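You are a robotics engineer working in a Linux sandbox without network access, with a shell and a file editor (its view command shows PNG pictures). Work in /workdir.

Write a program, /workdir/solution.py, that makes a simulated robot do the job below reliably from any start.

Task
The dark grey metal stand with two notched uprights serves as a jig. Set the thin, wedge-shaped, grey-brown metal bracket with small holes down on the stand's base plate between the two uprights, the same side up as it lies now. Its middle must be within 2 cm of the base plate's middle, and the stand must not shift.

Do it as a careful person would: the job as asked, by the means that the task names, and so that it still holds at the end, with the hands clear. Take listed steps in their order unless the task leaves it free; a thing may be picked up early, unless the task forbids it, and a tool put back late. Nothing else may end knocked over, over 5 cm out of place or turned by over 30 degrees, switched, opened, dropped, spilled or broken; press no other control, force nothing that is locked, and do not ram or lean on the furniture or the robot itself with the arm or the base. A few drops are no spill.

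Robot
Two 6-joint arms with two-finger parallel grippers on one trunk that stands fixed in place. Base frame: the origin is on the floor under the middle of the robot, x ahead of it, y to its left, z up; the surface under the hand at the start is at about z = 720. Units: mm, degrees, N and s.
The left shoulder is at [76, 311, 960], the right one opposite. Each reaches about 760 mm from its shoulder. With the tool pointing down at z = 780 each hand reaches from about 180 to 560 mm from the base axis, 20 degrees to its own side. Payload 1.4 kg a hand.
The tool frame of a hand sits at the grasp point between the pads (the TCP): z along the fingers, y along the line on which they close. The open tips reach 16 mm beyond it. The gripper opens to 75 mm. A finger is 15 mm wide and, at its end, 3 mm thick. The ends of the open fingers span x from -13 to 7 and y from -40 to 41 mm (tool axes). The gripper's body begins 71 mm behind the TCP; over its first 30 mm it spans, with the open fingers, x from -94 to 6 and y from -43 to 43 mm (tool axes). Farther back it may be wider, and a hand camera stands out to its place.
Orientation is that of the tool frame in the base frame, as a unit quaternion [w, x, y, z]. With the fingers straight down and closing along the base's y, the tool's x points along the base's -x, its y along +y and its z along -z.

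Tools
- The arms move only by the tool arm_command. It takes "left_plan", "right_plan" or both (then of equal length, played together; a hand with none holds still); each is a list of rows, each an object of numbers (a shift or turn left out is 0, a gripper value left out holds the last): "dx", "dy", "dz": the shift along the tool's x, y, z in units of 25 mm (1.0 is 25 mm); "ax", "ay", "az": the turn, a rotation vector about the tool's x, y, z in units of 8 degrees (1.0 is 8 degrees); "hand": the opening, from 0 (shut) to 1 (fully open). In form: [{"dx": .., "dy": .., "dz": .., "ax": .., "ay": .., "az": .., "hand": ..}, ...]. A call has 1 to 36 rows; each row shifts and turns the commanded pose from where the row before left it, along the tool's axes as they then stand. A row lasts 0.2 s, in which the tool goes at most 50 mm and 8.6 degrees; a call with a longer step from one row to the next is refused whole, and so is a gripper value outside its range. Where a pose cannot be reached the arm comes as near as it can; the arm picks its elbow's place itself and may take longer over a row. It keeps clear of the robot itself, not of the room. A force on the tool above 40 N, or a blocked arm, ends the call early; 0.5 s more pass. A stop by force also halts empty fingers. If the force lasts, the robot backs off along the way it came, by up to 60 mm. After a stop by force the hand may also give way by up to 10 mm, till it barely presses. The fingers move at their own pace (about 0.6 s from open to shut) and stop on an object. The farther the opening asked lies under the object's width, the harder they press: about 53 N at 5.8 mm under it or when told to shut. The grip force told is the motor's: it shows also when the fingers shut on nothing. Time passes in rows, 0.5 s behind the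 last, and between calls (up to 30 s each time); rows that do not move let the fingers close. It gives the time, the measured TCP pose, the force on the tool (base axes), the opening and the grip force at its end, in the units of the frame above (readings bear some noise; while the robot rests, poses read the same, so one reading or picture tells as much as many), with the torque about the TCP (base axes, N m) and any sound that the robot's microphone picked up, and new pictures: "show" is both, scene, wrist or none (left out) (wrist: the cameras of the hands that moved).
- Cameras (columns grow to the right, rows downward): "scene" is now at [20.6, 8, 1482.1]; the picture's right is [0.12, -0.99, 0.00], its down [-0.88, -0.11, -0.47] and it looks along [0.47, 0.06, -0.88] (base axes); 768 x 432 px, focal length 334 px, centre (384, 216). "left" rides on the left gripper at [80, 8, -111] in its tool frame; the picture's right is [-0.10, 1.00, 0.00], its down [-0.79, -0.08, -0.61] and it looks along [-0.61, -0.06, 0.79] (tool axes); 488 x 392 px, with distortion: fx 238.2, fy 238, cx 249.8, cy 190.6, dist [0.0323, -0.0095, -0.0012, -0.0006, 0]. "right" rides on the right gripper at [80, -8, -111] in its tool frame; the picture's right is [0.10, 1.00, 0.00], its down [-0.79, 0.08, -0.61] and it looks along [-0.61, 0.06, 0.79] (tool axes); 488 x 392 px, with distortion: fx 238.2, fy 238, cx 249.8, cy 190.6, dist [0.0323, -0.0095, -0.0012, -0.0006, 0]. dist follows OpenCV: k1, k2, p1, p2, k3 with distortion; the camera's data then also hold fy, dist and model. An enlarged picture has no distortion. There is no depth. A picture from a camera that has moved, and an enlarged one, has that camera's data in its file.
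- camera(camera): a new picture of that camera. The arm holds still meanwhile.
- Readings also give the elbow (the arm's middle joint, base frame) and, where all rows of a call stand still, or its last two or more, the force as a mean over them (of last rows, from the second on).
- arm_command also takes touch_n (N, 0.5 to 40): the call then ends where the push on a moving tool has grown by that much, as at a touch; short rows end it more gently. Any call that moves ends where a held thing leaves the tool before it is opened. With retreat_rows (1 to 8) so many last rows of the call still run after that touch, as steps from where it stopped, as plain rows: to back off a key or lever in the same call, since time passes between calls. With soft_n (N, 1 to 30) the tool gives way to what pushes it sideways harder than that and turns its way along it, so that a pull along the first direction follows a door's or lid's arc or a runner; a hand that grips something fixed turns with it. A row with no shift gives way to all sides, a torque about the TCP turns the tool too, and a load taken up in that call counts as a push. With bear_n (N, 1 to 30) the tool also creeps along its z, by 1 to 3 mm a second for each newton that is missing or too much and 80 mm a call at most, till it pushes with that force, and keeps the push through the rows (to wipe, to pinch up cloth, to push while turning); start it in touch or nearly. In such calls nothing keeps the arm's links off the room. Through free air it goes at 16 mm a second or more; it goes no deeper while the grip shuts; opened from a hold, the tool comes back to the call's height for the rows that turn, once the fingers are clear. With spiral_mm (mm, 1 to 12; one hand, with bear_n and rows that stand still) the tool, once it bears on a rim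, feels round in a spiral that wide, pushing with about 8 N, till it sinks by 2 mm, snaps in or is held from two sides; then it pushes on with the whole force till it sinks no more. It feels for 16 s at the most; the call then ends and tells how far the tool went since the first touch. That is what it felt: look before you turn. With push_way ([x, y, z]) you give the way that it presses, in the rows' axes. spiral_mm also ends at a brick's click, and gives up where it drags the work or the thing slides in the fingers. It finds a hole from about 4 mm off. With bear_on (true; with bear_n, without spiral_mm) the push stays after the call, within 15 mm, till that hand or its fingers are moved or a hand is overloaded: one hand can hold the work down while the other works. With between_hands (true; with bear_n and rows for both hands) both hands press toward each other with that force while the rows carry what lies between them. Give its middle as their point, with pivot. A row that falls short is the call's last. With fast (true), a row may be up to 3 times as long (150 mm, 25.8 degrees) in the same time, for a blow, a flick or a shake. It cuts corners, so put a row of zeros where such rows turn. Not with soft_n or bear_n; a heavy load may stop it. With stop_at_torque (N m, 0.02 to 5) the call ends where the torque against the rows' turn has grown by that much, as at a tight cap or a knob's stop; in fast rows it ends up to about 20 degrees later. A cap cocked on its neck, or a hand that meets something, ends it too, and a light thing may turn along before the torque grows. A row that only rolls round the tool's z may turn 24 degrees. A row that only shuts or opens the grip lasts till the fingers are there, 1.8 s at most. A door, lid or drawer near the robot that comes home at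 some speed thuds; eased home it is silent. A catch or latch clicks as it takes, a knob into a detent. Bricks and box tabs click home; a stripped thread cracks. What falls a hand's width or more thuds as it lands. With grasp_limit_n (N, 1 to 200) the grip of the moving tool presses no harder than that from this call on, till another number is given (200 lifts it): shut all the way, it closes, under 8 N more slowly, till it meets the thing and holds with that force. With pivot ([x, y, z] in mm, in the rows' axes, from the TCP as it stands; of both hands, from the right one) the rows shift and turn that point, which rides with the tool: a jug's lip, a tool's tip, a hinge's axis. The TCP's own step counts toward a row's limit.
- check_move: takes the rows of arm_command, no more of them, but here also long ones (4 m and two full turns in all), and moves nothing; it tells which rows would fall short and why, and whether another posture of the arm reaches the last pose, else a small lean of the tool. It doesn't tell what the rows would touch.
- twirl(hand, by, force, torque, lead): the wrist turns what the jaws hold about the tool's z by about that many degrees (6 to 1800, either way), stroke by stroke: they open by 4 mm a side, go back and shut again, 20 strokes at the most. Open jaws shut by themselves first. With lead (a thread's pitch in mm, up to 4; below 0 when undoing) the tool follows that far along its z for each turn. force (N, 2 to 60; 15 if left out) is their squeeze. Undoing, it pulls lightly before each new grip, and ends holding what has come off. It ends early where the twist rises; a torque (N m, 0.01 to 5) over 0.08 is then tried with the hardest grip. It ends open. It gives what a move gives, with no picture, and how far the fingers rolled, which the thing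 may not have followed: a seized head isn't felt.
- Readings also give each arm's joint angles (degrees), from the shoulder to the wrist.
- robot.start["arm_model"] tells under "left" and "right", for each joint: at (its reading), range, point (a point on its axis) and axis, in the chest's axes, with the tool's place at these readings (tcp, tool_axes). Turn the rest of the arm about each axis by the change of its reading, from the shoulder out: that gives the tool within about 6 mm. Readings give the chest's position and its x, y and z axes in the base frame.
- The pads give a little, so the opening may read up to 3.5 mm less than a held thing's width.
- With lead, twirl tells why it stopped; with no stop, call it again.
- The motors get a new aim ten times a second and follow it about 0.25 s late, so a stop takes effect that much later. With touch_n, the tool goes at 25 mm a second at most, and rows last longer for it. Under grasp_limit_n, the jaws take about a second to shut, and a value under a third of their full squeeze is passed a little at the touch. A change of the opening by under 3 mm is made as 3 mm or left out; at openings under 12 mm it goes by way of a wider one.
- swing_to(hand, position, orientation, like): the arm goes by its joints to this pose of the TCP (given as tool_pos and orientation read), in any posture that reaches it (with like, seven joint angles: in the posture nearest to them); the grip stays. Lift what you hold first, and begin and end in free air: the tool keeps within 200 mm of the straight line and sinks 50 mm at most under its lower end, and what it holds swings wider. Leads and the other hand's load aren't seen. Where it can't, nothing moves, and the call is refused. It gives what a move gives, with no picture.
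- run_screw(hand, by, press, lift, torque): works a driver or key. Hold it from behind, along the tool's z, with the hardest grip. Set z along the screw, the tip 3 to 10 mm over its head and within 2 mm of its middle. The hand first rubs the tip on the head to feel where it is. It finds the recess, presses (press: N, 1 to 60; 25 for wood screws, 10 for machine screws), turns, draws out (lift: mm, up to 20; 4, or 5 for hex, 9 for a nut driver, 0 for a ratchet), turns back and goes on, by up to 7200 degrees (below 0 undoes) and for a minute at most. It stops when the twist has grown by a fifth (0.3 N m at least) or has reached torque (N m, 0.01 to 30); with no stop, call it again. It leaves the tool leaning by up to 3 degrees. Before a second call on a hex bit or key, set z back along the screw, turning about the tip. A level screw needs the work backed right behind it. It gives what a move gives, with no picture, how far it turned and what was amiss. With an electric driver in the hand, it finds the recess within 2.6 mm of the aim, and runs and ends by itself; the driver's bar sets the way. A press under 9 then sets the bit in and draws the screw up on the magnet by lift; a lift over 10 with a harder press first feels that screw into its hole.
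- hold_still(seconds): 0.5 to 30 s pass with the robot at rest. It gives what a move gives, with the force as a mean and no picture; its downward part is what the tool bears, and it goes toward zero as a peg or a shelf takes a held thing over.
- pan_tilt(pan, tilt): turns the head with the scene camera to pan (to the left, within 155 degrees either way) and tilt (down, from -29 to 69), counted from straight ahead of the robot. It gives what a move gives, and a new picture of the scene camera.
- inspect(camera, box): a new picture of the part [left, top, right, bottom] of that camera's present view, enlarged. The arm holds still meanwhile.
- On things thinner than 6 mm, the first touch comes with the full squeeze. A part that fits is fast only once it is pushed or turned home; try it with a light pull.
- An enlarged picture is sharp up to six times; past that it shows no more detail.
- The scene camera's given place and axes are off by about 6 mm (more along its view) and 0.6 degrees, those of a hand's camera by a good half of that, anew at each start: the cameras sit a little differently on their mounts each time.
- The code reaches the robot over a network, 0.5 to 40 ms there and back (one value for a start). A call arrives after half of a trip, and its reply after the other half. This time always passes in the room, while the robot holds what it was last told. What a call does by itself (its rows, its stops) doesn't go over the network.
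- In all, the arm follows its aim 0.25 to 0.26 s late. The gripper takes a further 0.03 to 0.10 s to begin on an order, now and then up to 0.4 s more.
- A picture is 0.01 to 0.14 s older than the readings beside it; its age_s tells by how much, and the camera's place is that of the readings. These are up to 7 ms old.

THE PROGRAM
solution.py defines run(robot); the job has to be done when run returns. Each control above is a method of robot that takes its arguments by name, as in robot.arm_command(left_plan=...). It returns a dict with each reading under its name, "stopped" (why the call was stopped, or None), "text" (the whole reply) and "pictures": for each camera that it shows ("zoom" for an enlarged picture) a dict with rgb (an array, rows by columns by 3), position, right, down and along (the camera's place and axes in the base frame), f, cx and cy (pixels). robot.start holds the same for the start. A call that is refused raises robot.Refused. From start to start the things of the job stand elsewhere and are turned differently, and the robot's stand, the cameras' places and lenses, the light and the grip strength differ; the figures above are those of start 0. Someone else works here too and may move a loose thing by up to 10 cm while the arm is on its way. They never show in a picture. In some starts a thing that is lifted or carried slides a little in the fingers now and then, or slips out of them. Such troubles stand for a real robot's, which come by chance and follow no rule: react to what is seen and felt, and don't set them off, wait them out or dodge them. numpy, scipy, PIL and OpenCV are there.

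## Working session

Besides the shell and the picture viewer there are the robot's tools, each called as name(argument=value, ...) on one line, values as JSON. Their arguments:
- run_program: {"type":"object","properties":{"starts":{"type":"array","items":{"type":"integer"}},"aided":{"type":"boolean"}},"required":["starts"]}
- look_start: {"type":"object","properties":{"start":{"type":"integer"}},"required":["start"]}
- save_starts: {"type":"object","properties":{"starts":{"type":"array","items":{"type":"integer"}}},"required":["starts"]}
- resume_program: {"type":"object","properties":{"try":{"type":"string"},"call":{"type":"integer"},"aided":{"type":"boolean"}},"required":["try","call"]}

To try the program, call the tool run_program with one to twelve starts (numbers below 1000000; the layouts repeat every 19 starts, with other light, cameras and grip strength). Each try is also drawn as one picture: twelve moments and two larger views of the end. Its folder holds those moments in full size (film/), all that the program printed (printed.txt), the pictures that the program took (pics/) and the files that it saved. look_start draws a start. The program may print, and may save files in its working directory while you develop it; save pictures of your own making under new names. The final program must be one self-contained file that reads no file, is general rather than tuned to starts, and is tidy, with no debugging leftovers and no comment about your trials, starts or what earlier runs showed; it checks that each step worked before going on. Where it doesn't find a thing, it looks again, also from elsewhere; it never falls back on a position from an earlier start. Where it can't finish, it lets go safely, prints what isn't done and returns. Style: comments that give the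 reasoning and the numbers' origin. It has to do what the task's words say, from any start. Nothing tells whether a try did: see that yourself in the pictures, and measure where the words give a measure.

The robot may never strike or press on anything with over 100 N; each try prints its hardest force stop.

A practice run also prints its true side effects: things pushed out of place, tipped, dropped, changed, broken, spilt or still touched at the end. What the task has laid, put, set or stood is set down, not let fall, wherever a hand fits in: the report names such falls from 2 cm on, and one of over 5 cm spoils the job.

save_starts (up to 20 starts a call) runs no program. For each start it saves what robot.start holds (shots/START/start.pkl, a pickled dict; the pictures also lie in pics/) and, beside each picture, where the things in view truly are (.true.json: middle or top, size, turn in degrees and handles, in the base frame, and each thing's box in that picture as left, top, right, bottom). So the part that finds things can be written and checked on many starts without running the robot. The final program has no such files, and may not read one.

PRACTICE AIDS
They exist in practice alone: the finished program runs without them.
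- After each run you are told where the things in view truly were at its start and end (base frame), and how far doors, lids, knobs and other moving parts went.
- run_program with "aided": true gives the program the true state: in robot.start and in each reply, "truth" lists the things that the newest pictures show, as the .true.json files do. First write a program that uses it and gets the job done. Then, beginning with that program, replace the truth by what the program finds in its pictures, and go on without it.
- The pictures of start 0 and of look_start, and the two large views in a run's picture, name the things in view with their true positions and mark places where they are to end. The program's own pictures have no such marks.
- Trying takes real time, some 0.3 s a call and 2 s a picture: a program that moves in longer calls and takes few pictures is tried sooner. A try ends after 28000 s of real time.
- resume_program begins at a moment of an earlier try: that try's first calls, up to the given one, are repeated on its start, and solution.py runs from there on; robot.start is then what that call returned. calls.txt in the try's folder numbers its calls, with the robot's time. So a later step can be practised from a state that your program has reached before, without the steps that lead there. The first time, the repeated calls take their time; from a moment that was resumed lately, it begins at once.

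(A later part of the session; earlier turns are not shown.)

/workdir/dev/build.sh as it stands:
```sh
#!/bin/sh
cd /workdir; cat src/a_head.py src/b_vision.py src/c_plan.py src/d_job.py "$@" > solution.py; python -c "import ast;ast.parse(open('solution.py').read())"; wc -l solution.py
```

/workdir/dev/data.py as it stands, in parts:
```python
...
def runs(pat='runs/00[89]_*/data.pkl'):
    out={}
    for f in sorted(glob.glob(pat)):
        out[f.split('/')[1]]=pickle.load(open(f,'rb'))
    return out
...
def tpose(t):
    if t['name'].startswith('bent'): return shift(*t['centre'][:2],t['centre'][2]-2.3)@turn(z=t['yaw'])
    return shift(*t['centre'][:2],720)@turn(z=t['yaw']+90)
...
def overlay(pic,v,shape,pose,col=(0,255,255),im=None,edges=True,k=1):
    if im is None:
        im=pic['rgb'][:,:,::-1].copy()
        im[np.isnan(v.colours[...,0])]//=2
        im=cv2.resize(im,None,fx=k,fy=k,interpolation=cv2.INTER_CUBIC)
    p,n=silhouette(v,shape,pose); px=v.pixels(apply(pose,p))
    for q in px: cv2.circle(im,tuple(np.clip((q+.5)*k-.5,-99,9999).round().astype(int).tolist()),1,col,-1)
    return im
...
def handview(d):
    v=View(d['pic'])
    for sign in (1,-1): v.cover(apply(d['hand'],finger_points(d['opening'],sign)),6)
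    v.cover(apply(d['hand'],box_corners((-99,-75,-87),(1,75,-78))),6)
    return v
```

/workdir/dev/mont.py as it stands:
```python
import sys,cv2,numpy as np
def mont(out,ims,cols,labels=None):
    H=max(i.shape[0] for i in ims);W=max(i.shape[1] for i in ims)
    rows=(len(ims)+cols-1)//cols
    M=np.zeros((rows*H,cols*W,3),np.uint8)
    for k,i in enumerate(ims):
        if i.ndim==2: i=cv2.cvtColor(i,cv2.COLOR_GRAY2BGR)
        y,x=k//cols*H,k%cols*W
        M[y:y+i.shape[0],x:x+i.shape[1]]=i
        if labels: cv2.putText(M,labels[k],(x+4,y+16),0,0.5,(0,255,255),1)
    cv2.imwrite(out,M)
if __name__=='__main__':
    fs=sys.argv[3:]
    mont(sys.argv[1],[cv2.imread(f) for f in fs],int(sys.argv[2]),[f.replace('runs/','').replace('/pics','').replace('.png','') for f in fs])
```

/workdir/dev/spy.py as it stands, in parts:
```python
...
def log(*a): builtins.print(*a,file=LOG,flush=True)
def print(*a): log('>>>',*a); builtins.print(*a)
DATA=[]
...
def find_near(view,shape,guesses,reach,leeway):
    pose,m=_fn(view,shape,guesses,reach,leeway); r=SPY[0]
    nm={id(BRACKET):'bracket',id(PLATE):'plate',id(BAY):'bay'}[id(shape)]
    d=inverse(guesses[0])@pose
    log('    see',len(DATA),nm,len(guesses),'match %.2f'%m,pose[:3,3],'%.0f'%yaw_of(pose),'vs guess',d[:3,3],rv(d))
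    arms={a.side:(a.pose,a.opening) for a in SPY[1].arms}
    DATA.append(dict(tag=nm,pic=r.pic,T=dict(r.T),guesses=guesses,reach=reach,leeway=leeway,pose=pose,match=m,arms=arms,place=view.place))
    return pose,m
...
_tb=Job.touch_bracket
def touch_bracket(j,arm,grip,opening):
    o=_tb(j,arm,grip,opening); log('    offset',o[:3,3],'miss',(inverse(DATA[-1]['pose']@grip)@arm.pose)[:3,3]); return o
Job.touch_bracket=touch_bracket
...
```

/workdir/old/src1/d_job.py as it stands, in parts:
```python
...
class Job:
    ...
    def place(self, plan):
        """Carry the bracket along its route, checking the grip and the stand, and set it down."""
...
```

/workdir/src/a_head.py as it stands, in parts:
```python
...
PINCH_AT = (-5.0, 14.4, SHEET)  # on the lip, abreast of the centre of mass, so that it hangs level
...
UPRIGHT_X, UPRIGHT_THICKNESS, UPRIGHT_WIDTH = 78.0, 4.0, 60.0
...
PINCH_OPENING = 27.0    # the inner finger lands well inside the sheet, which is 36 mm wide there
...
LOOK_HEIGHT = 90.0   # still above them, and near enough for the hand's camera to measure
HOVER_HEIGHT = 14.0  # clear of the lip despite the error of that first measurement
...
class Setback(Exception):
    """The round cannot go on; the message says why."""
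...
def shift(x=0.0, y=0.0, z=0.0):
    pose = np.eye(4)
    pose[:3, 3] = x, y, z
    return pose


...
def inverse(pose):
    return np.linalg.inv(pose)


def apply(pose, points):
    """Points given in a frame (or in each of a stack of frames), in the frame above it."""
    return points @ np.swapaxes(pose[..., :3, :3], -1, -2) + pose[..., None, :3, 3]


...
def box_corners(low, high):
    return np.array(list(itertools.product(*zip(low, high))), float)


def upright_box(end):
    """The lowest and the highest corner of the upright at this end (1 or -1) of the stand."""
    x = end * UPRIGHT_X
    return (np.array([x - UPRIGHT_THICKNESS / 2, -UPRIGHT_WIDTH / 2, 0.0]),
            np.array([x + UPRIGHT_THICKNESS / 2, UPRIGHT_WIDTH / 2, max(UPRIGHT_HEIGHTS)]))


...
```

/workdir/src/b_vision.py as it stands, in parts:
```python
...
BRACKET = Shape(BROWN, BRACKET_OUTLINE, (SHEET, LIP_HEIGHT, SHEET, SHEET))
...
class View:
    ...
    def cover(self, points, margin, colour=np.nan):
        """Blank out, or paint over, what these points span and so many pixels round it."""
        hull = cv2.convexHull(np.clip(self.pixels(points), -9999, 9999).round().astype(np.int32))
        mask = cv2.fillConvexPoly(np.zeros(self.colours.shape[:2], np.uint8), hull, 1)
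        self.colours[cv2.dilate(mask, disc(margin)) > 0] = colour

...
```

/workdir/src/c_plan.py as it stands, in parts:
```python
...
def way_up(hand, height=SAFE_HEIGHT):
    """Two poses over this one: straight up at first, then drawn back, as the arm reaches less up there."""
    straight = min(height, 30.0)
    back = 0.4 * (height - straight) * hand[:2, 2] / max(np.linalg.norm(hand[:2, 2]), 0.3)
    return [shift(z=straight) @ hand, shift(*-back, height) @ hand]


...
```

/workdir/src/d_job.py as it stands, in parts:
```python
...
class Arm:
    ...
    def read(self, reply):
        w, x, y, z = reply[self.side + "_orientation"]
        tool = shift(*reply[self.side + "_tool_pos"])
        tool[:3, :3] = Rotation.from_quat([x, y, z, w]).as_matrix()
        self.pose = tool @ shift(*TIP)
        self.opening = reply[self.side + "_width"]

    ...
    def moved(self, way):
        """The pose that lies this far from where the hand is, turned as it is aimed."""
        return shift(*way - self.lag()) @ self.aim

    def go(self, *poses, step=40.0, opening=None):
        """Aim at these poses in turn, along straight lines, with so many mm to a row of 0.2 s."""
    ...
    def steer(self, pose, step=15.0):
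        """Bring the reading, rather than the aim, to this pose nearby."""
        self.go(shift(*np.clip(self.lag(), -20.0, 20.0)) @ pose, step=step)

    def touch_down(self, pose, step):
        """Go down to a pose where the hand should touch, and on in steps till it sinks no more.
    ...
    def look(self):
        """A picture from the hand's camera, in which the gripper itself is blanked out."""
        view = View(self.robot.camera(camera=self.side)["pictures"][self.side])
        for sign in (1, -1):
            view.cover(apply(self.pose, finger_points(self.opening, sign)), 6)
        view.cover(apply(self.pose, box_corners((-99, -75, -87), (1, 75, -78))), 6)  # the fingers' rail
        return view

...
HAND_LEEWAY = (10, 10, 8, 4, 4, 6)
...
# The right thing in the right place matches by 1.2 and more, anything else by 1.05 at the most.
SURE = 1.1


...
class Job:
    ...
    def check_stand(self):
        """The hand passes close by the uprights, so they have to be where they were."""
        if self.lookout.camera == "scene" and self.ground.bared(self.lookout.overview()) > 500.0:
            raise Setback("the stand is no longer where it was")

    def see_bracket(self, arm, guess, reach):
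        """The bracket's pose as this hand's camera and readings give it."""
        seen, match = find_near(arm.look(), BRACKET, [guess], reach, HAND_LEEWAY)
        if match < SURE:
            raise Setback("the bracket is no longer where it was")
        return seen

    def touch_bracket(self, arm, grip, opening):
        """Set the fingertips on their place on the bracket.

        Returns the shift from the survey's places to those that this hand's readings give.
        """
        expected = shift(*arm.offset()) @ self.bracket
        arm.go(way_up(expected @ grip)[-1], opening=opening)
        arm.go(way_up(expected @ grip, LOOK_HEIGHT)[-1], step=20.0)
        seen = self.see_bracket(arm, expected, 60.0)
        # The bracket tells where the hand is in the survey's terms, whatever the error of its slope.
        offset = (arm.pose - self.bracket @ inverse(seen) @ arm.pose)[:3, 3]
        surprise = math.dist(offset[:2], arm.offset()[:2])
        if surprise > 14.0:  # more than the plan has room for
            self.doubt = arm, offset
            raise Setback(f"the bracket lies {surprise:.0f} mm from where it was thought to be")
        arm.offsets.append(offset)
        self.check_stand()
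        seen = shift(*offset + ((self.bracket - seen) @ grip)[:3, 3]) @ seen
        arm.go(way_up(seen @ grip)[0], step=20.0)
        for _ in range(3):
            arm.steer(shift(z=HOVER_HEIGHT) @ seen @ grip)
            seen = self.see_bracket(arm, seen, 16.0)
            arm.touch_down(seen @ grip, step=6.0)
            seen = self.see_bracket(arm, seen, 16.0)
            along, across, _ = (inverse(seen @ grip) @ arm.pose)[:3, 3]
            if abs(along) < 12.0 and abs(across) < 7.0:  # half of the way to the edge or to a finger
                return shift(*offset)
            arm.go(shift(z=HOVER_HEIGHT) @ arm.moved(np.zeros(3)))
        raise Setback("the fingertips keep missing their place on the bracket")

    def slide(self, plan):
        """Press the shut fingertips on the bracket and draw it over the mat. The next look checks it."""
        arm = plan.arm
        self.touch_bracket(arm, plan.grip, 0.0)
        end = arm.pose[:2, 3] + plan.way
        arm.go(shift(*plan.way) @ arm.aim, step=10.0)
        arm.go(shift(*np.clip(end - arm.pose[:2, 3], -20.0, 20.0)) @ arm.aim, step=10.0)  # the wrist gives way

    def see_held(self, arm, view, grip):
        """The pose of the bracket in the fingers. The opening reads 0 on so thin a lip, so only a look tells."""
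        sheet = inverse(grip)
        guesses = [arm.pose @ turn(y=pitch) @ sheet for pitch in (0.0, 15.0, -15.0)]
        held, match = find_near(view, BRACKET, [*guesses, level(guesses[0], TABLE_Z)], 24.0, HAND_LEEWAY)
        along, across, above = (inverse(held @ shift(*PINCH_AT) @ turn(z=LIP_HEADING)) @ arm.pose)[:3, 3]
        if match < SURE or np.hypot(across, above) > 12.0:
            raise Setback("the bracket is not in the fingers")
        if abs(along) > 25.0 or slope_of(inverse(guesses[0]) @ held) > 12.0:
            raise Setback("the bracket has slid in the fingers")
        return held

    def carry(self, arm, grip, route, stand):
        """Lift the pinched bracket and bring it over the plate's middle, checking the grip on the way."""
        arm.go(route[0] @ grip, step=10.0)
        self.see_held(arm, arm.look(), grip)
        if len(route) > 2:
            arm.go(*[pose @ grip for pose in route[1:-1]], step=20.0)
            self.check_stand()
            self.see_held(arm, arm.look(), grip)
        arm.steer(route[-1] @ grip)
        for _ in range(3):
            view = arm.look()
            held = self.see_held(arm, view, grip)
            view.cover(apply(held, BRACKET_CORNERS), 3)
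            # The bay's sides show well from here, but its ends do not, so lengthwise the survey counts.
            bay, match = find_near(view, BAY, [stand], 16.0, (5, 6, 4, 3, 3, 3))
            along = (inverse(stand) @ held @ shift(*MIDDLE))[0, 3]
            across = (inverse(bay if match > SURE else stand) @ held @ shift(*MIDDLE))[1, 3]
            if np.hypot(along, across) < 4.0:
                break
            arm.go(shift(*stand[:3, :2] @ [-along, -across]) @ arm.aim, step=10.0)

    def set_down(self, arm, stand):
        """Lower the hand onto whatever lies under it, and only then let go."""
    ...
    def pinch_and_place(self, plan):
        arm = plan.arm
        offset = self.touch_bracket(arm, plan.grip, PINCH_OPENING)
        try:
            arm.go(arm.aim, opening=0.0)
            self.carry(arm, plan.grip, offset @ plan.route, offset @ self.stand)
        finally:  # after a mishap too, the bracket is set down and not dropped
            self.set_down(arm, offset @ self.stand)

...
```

```bash
cd /workdir; cat > dev/sum.py <<'E'
import sys,glob,re,numpy as np
M={}
for f in sorted(glob.glob(f'runs/{sys.argv[1]}_*/log.txt')):
    L=open(f).read().split('\n'); print(f.split('/')[1])
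    for l in L:
        m=re.match(r'\s+see \d+ (\w+) (\d) match ([\d.]+)',l)
        if m: M.setdefault(m[1]+m[2],[]).append(float(m[3]))
        if l.startswith('PLAN'): print('   ',re.sub(r'array|\[array.*','',l)[5:])
        elif l.startswith('    offset'): print('   ',l)
        elif l.startswith('>>>'): print('   ',l)
        elif l.startswith('    bared') and float(l.split()[1])>0: print('   ',l)
        elif 'truth' in l and 'bent' not in l and l.startswith('   '): print('   ',l)
    H=[l.split('held')[1] for l in L if l.startswith('    held')]; print('     held',H[0] if H else '',H[-1] if H else '')
    S=[l for l in L if l.startswith('SURVEY')]; print('    ',S[-1][S[-1].index('rel'):] if S else '')
for k,v in M.items(): print(k,len(v),np.sort(v)[:8],np.median(v))
E
python dev/sum.py 011; grep -v '^  [0-9]' runs/011_start49/log.txt | head -40
```

```text
011_start43
    ('Pinch', ('right', 35, -18), 
    >>> Looking again: the bracket lies 17 mm from where it was thought to be.
    ('Pinch', ('right', 35, -18), 
        offset [  2.6 -16.7  -9.6] miss [-1.4 -2.4 -0.6]
    >>> Done: the bracket lies on the base plate, 6 mm from its middle.
     held  [ 1.3 -0.4  1.5]  [ 5.1 -0.1 -2.4]
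     rel [-2.7 -1. ] TRUE rel [-2.8 -1.4] err [0.1 0.4] abs [2.5 6.2]
011_start44
    ('Pinch', ('right', 35, -18), 
        offset [ 4.5  1.2 -3.5] miss [-5.2  1.3 -1.8]
    >>> Done: the bracket lies on the base plate, 11 mm from its middle.
     held  [ 3.8 -0.2  3.7]  [ 8.1 -0.7 -2.2]
     rel [ 6.7 -5.1] TRUE rel [ 6.3 -5. ] err [ 0.4 -0.1] abs [ 1.9 -1.3]
011_start45
    ('Pinch', ('right', 20, -18), 
        offset [-8.1  8.6 -1.9] miss [-5.4  2.4 -6.2]
    >>> Done: the bracket lies on the base plate, 10 mm from its middle.
     held  [ 4.8 -0.7  6. ]  [ 6.1 -0.4  3.6]
     rel [-5.2 -5. ] TRUE rel [-5.  -4.9] err [-0.2 -0. ] abs [ 4.8 -2.1]
011_start46
    ('Pinch', ('right', 20, -18), 
        offset [3.6 4.8 2.3] miss [-3.5 -0.2  1.5]
    >>> Done: the bracket lies on the base plate, 5 mm from its middle.
     held  [ 4.2 -0.9 -0.2]  [ 5.1 -0.8 -1.2]
     rel [-2.   1.4] TRUE rel [-2.8  1.4] err [ 0.9 -0. ] abs [-0.6  5.8]
011_start47
    ('Slide', ('left', 25, -71), ([-40,   0]))
        offset [4.9 5.  6.9] miss [-2.3 -0.1  1.1]
    ('Pinch', ('right', 30, -18), 
    >>> Looking again: the bracket lies 18 mm from where it was thought to be.
    ('Pinch', ('right', 35, -18), 
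        offset [ 5.3 14.6  6.6] miss [-2.   0.2  1.4]
    >>> Done: the bracket lies on the base plate, 8 mm from its middle.
     held  [1.5 2.  0.8]  [ 3.2  2.7 -0.6]
     rel [-4.8 -2.3] TRUE rel [-4.9 -2.2] err [ 0.1 -0.1] abs [-9.  -8.3]
011_start48
    ('Pinch', ('right', 30, -18), 
        offset [ 5.4  0.9 -7.5] miss [-1.9  3.1 -3. ]
    >>> Done: the bracket lies on the base plate, 8 mm from its middle.
     held  [-5.8 -1.5  8.1]  [0.2 0.3 2.7]
     rel [-4.9 -1.7] TRUE rel [-5.  -2.1] err [0.  0.4] abs [-3.4  0.6]
011_start49
    ('Slide', ('left', 35, -66), ([  0, -60]))
    >>> Looking again: the bracket lies 28 mm from where it was thought to be.
    ('Slide', ('left', 35, -66), ([  0, -60]))
        offset [24.8  5.2  9.9] miss [-2.5  0.6  2.5]
    ('Pinch', ('right', 35, -18), 
    >>> Looking again: the bracket lies 39 mm from where it was thought to be.
    ('Slide', ('left', 35, -72), ([-40, -20]))
        offset [24.3  3.1 10.7] miss [-3.5 -0.4  2.7]
    ('Pinch', ('right', 35, -18), 
        offset [27.6 24.8  1.2] miss [-7.7  0.1  1.2]
    >>> Done: the bracket lies on the base plate, 5 mm from its middle.
     held  [6.6 0.8 3.9]  [9.4 0.9 0.4]
     rel [-1.7  2.3] TRUE rel [-1.4  1.4] err [-0.3  0.9] abs [-26.4 -15.3]
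011_start50
    ('Slide', ('left', 35, 26), ([   0, -160]))
        offset [ 2.4 -2.1 -3.6] miss [-0.9 -5.  -1.6]
    ('Pinch', ('right', 35, -18), 
        offset [-2.4 11.3  5.1] miss [-6.9  2.5  5.6]
    >>> Done: the bracket lies on the base plate, 9 mm from its middle.
     held  [ 7.7 -1.8  1.2]  [ 9.6 -1.3 -0.6]
     rel [-5.8 -0.5] TRUE rel [-5.7  0. ] err [-0.1 -0.5] abs [2.2 0.9]
011_start51
    ('Pinch', ('right', 20, -18), 
        offset [ 2.3  3.8 -4.3] miss [-2.4  0.5 -1.1]
    >>> Done: the bracket lies on the base plate, 7 mm from its middle.
     held  [ 1.9 -1.5  2.1]  [ 2.6 -1.4  0.9]
     rel [-2.8 -3.2] TRUE rel [-2.8 -2.8] err [ 0.  -0.3] abs [-0.5 -2. ]
011_start52
    ('Pinch', ('right', 30, -18), 
        offset [  2.2 -11.5   0.4] miss [-4.6 -0.8  1.7]
    >>> Done: the bracket lies on the base plate, 7 mm from its middle.
     held  [ 3.7 -0.3  1.2]  [ 6.1 -0.  -2.1]
     rel [-4.4 -0.3] TRUE rel [-4.9 -0.7] err [0.5 0.5] abs [-3.3 11.2]
011_start53
    ('Slide', ('left', 35, -64), ([-60, -40]))
    >>> Looking again: the bracket lies 14 mm from where it was thought to be.
    ('Slide', ('left', 35, -64), ([-60, -40]))
        offset [  0.5 -14.4   6.4] miss [-3.8 -0.2  2.4]
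    ('Pinch', ('right', 35, -18), 
        offset [ 6.2 12.3  5.1] miss [-3.9  1.3  1.8]
    ('Pinch', ('right', 20, -18), 
        offset [ 5.5 12.2  6.6] miss [-2.2  1.8  1.9]
    >>> Done: the bracket lies on the base plate, 1 mm from its middle.
     held  [ 3.5 -2.   1.4]  [ 3.1 -1.  -0.8]
     rel [ 2.4 -0.7] TRUE rel [ 2.8 -1.4] err [-0.4  0.7] abs [-2.5  1.1]
011_start54
    ('Pinch', ('right', 35, -18), 
        offset [10.4 -8.3  0.7] miss [-1.5 -0.2  3.3]
    >>> Done: the bracket lies on the base plate, 7 mm from its middle.
     held  [ 0.8  1.1 -0.8]  [ 2.9  0.9 -1.9]
     rel [-2.8  3.3] TRUE rel [-2.8  2.8] err [0.  0.4] abs [-10.7   5.5]
plate1 35 [1.4  1.42 1.45 1.45 1.46 1.46 1.46 1.48] 1.67
bracket1 96 [1.45 1.51 1.51 1.52 1.55 1.61 1.62 1.62] 1.7650000000000001
bracket4 47 [1.26 1.26 1.28 1.31 1.42 1.44 1.47 1.48] 1.68
bay1 22 [1.21 1.32 1.52 1.52 1.53 1.53 1.56 1.56] 1.66
    see 0 plate 1 match 1.74 [ 475.4 -275.2  727.7] -135 vs guess [-0.  -3.8  7.7] [ 0.1 -0.1  0.6]
    see 1 bracket 1 match 1.81 [565.7  89.4 720. ] -136 vs guess [-2.2  0.2 -0. ] [-0.  -0.   0.3]
SURVEY scene [565.7  89.4 720. ] -136 [ 475.7 -273.5] -135 rel [-318.9 -195.2] TRUE rel [-316.1 -198.1] err [-2.7  2.8] abs [-23.3 -15.6]
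PLAN ('Slide', ('left', 35, -66), array([  0, -60]))
    see 2 bracket 1 match 1.52 [599.8  92.2 729.9] -136 vs guess [-26.4  21.8   9.9] [ 2.6  3.2 -0.7]
>>> Looking again: the bracket lies 28 mm from where it was thought to be.
    see 3 plate 1 match 1.73 [ 475.4 -275.2  727.7] -135 vs guess [-0.  -3.8  7.7] [ 0.1 -0.1  0.6]
    see 4 bracket 1 match 1.81 [565.9  89.5 720. ] -136 vs guess [ 0.4  0.3 -0. ] [-0.  -0.   0.4]
SURVEY scene [565.9  89.5 720. ] -136 [ 475.9 -273.3] -135 rel [-318.8 -195.1] TRUE rel [-316.1 -198.1] err [-2.7  3. ] abs [-23.1 -15.5]
PLAN ('Slide', ('left', 35, -66), array([  0, -60]))
    see 5 bracket 1 match 1.65 [595.4  95.1 730.7] -137 vs guess [-3.1 -0.9  4.4] [ 1.9  2.7 -1.3]
    bared 0.0
    see 6 bracket 1 match 1.68 [589.9  97.  730.6] -135 vs guess [-1.  -2.   1.2] [-0.2  0.9  1.8]
      truth bent shield  [591.0, 105.0, 722.0] -135.0 0
    see 7 bracket 1 match 1.51 [589.2  95.7 731. ] -134 vs guess [1.4 0.5 0.4] [-0.4 -0.3  1.1]
    offset [24.8  5.2  9.9] miss [-2.5  0.6  2.5]
      truth bent shield  [596.0, 51.0, 722.0] -134.0 0
      truth bent shield  [596.0, 49.0, 722.0] -134.0 0
      truth bent shield  [595.0, 50.0, 722.0] -134.0 0
    see 8 plate 1 match 1.73 [ 475.4 -275.2  727.6] -135 vs guess [-0.  -3.8  7.6] [ 0.1 -0.1  0.6]
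    see 9 bracket 1 match 1.84 [570.7  34.  720. ] -135 vs guess [-1.9 -0.9 -0. ] [-0.  -0.   1.1]
SURVEY scene [570.7  34.  720. ] -135 [ 475.8 -273.2] -135 rel [-283.3 -152.1] TRUE rel [-281.8 -154.7] err [-1.6  2.6] abs [-24.3 -16. ]
PLAN ('Pinch', ('right', 35, -18), [array([571.,  34.]), array([ 413., -209.]), array([ 476., -273.])])
    see 10 bracket 1 match 1.74 [602.5  65.7 722.7] -136 vs guess [-44.8   0.1   2.7] [-1.3  3.3 -0.9]
>>> Looking again: the bracket lies 39 mm from where it was thought to be.
    see 11 plate 1 match 1.74 [ 475.4 -275.3  727.6] -135 vs guess [-0.1 -3.8  7.6] [ 0.1 -0.1  0.6]
    see 12 bracket 1 match 1.82 [570.9  34.3 720. ] -135 vs guess [-0.8  0.4 -0. ] [-0.  -0.   1.1]
SURVEY scene [570.9  34.3 720. ] -135 [ 475.8 -273. ] -135 rel [-283.4 -152.1] TRUE rel [-281.7 -154.8] err [-1.6  2.7] abs [-24.1 -15.7]
PLAN ('Slide', ('left', 35, -72), array([-40, -20]))
    see 13 bracket 1 match 1.73 [599.8  37.3 731.7] -136 vs guess [-1.1  2.5  3.6] [ 2.1  2.4 -1.3]
    bared 0.0
    see 14 bracket 1 match 1.72 [593.9  38.1 731.7] -135 vs guess [ 0.3 -1.2  1.4] [0.2 0.8 1.1]
      truth bent shield  [597.0, 49.0, 722.0] -135.0 0
      truth bent shield  [598.0, 48.0, 722.0] -135.0 0
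    see 15 bracket 1 match 1.70 [595.9  37.5 731.5] -134 vs guess [-1.   1.9 -0.3] [-0.6 -0.2  0.7]
    offset [24.3  3.1 10.7] miss [-3.5 -0.4  2.7]
      truth bent shield  [572.0, 31.0, 722.0] -135.0 0
      truth bent shield  [562.0, 28.0, 722.0] -135.0 0
      truth bent shield  [554.0, 32.0, 722.0] -136.0 0
    see 16 plate 1 match 1.74 [ 475.5 -275.3  727.5] -135 vs guess [-0.1 -3.7  7.5] [ 0.1 -0.1  0.6]
```

```bash
cd /workdir; cat > dev/tv11.py <<'E'
import sys,time; sys.path.insert(0,'dev')
from data import *
R=runs(); HL=(10,10,8,4,4,6)
def rv(p): return Rotation.from_matrix(p[:3,:3]).as_rotvec(degrees=True)
ims=[];lab=[];L=[]
rng=np.random.default_rng(0)
for k,D in R.items():
    G=[d for d in D if d['tag']=='grip']
    if len(G)<3: continue
    for d in G[2:]+[d for d in D if d['tag']=='pre14']:
        tb,ts=tpose(d['T']['b']),tpose(d['T']['s'])
        v=handview(d); b0,m0=find_near(v,BRACKET,[tb],24,HL)
        s=shift(*(b0-tb)[:3,3]+rng.normal(0,3,3))@ts
        x=apply(inverse(s),v.place[None])[0,0]
        v.cover(apply(s,box_corners(*upright_box(np.sign(x))),),0) if abs(x)>UPRIGHT_X else None
        b,m=find_near(v,BRACKET,[tb],24,HL)
        L.append((m0,m,overlay(d['pic'],v,BRACKET,b0)[20:330,80:420],k[9:]+d['tag']+' %.2f %.2f'%(m0,m),(inverse(b0)@b)[:3,3],(inverse(b0)@d['hand'])[:3,3]-PINCH_AT))
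L.sort(key=lambda l:l[0])
for l in L[:18]: print(l[3],l[4],l[5])
mont('v/o.png',[l[2] for l in L[:10]],5,[l[3] for l in L[:10]])
E
python dev/tv11.py
```

```text
41pre14 1.14 -0.54 [29.08 24.89  2.07] [ 2.17  1.12 -0.97]
41grip 1.41 1.20 [ 5.59 -0.62  4.16] [ 0.26  2.1  -4.22]
22grip 1.47 1.47 [-0.  0. -0.] [-7.36 -0.6  -1.92]
24grip 1.49 1.49 [ 0.  0. -0.] [-5.12  0.74 -3.45]
37grip 1.49 1.45 [ 1.02 -0.19  1.08] [-11.47   0.69  -1.41]
40pre14 1.50 -0.25 [25.87 31.57  1.16] [-5.    4.25  1.63]
25grip 1.54 1.53 [ 0.03 -0.01  0.04] [-10.11   0.17  -2.97]
35grip 1.54 1.54 [-0.  0.  0.] [-4.62  3.68 -8.85]
21grip 1.56 0.80 [-26.24  -3.77  -2.85] [-7.08 -0.05 -3.34]
40grip 1.56 1.16 [-2.67  0.1  -1.85] [-4.67  4.46  1.21]
39grip 1.57 0.33 [-23.26  -6.27  -8.01] [-9.41  6.62  1.18]
20grip 1.58 -0.03 [-25.35 -22.44  -7.4 ] [-10.28  -1.27  -0.23]
29grip 1.59 1.56 [-3.08  0.03 -3.22] [-10.41   5.08  -3.75]
28grip 1.62 1.59 [-3.45  0.34 -3.71] [-1.88  0.75 -0.58]
30grip 1.63 1.61 [-2.54  0.25 -2.79] [-8.78  3.66  3.58]
23grip 1.64 1.64 [0. 0. 0.] [-7.02  0.59 -1.34]
38pre14 1.67 -0.89 [27.4  23.64 -5.69] [-3.76 -3.21 -0.37]
33grip 1.67 1.62 [-2.83  0.44 -3.11] [-5.74 -2.58 -1.61]
```

View /workdir/v/o.png

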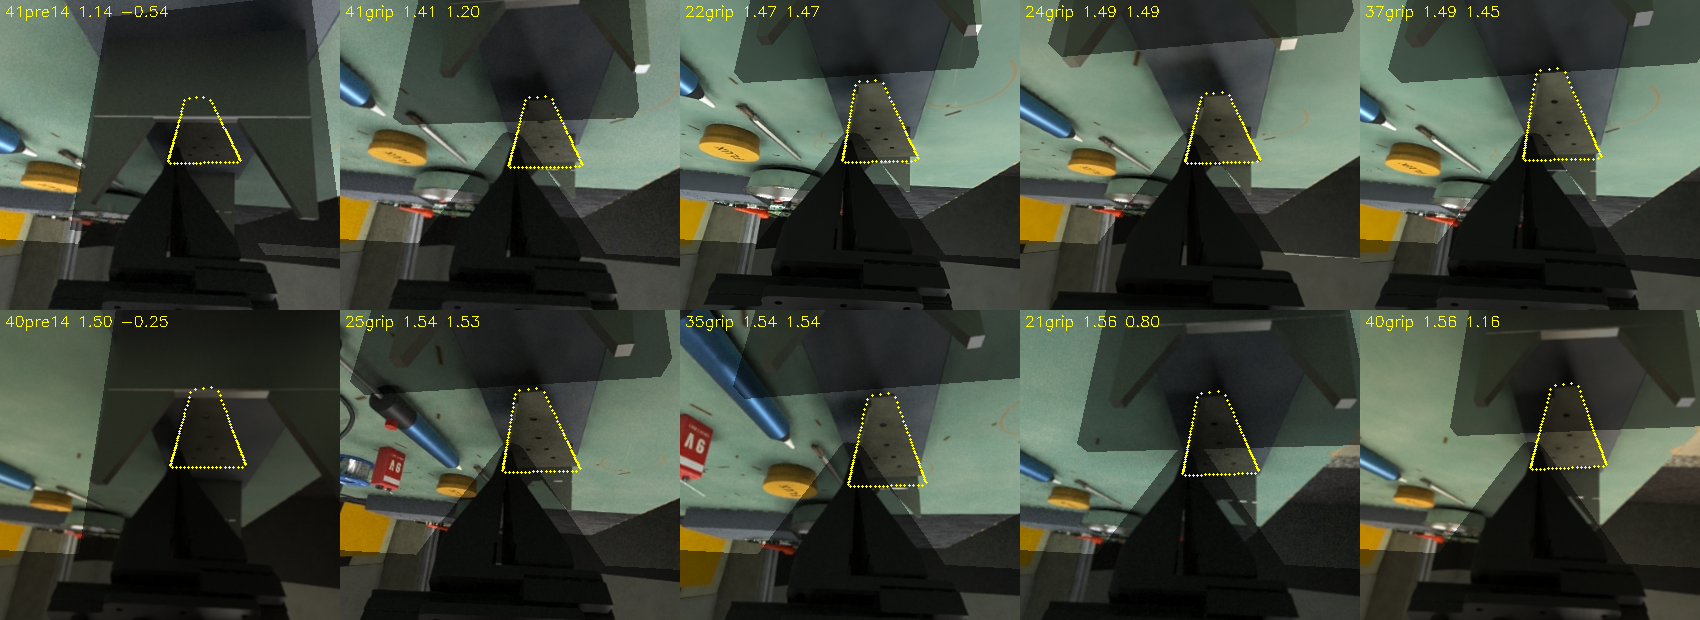

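```bash
cd /workdir; python - <<'E'
def sub(s,a,b):
    assert s.count(a)==1,(a,s.count(a))
    return s.replace(a,b)
s=open('src/d_job.py').read()
s=sub(s,'''SURE = 1.1
''','''# A hand that follows the bracket from close by may see half of it only, through an upright's notch.
SURE, LIKELY = 1.1, 0.9
''')
s=sub(s,'''        if match < SURE:
            raise Setback("the bracket is no longer''','''        if match < LIKELY:
            raise Setback("the bracket is no longer''')
s=sub(s,'if match < SURE or np.hypot(across, above) > 12.0:','if match < LIKELY or np.hypot(across, above) > 15.0:')
s=sub(s,'bay if match > SURE else','bay if match > LIKELY else')
a=s.index('    def see_bracket'); b=s.index('    def slide(')
s=s[:a]+'''    def see_bracket(self, arm, guess, reach):
        """The bracket's pose as this hand's camera and readings give it, and the arm's offset that follows."""
        seen, match = find_near(arm.look(), BRACKET, [guess], reach, HAND_LEEWAY)
        if match < LIKELY:
            raise Setback("the bracket is no longer where it was")
        # The bracket tells where the hand is in the survey's terms, whatever the error of the hand's slope.
        return seen, (arm.pose - self.bracket @ inverse(seen) @ arm.pose)[:3, 3]

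    def hover(self, arm, grip, opening):
        """Bring the fingertips just over their place on the bracket, and look at it from there."""
        expected = shift(*arm.offset()) @ self.bracket
        arm.go(way_up(expected @ grip)[-1], opening=opening)
        arm.go(way_up(expected @ grip, LOOK_HEIGHT)[-1], step=20.0)
        seen, offset = self.see_bracket(arm, expected, 60.0)
        surprise = math.dist(offset[:2], arm.offset()[:2])
        if surprise > 14.0:  # more than the plan has room for
            self.doubt = arm, offset
            raise Setback(f"the bracket lies {surprise:.0f} mm from where it was thought to be")
        arm.offsets.append(offset)
        self.check_stand()
        expected = shift(*offset + ((self.bracket - seen) @ grip)[:3, 3]) @ seen
        arm.go(way_up(expected @ grip)[0], step=20.0)
        arm.steer(shift(z=HOVER_HEIGHT) @ expected @ grip)
        return self.see_bracket(arm, expected, 16.0)

    def touch_bracket(self, arm, grip, seen):
        """Set the fingertips down on their place on the bracket, and see that they are there."""
        for _ in range(3):
            arm.touch_down(seen @ grip, step=6.0)
            seen, _ = self.see_bracket(arm, seen, 16.0)
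            along, across, _ = (inverse(seen @ grip) @ arm.pose)[:3, 3]
            if abs(along) < 12.0 and abs(across) < 7.0:  # half of the way from the lip to a finger
                return
            arm.go(shift(z=HOVER_HEIGHT) @ arm.moved(np.zeros(3)))
            arm.steer(shift(z=HOVER_HEIGHT) @ seen @ grip)
        raise Setback("the fingertips keep missing their place on the bracket")

'''+s[b:]
s=sub(s,'''        self.touch_bracket(arm, plan.grip, 0.0)
''','''        seen, _ = self.hover(arm, plan.grip, 0.0)
        self.touch_bracket(arm, plan.grip, seen)
''')
s=sub(s,'''        offset = self.touch_bracket(arm, plan.grip, PINCH_OPENING)
''','''        seen, offset = self.hover(arm, plan.grip, PINCH_OPENING)
        self.touch_bracket(arm, plan.grip, seen)
        route, stand = shift(*offset) @ plan.route, shift(*offset) @ self.stand
''')
s=sub(s,'offset @ plan.route, offset @ self.stand)','route, stand)')
s=sub(s,'self.set_down(arm, offset @ self.stand)','self.set_down(arm, stand)')
open('src/d_job.py','w').write(s)
s=open('dev/spy.py').read()
s=sub(s,'''def touch_bracket(j,arm,grip,opening):
    o=_tb(j,arm,grip,opening); log('    offset',o[:3,3],'miss',(inverse(DATA[-1]['pose']@grip)@arm.pose)[:3,3]); return o''','''def touch_bracket(j,arm,grip,seen):
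    _tb(j,arm,grip,seen); log('    offset',arm.offsets[-1],'miss',(inverse(DATA[-1]['pose']@grip)@arm.pose)[:3,3])''')
open('dev/spy.py','w').write(s)
E
dev/build.sh dev/spy.py
```

```text
994 solution.py
```

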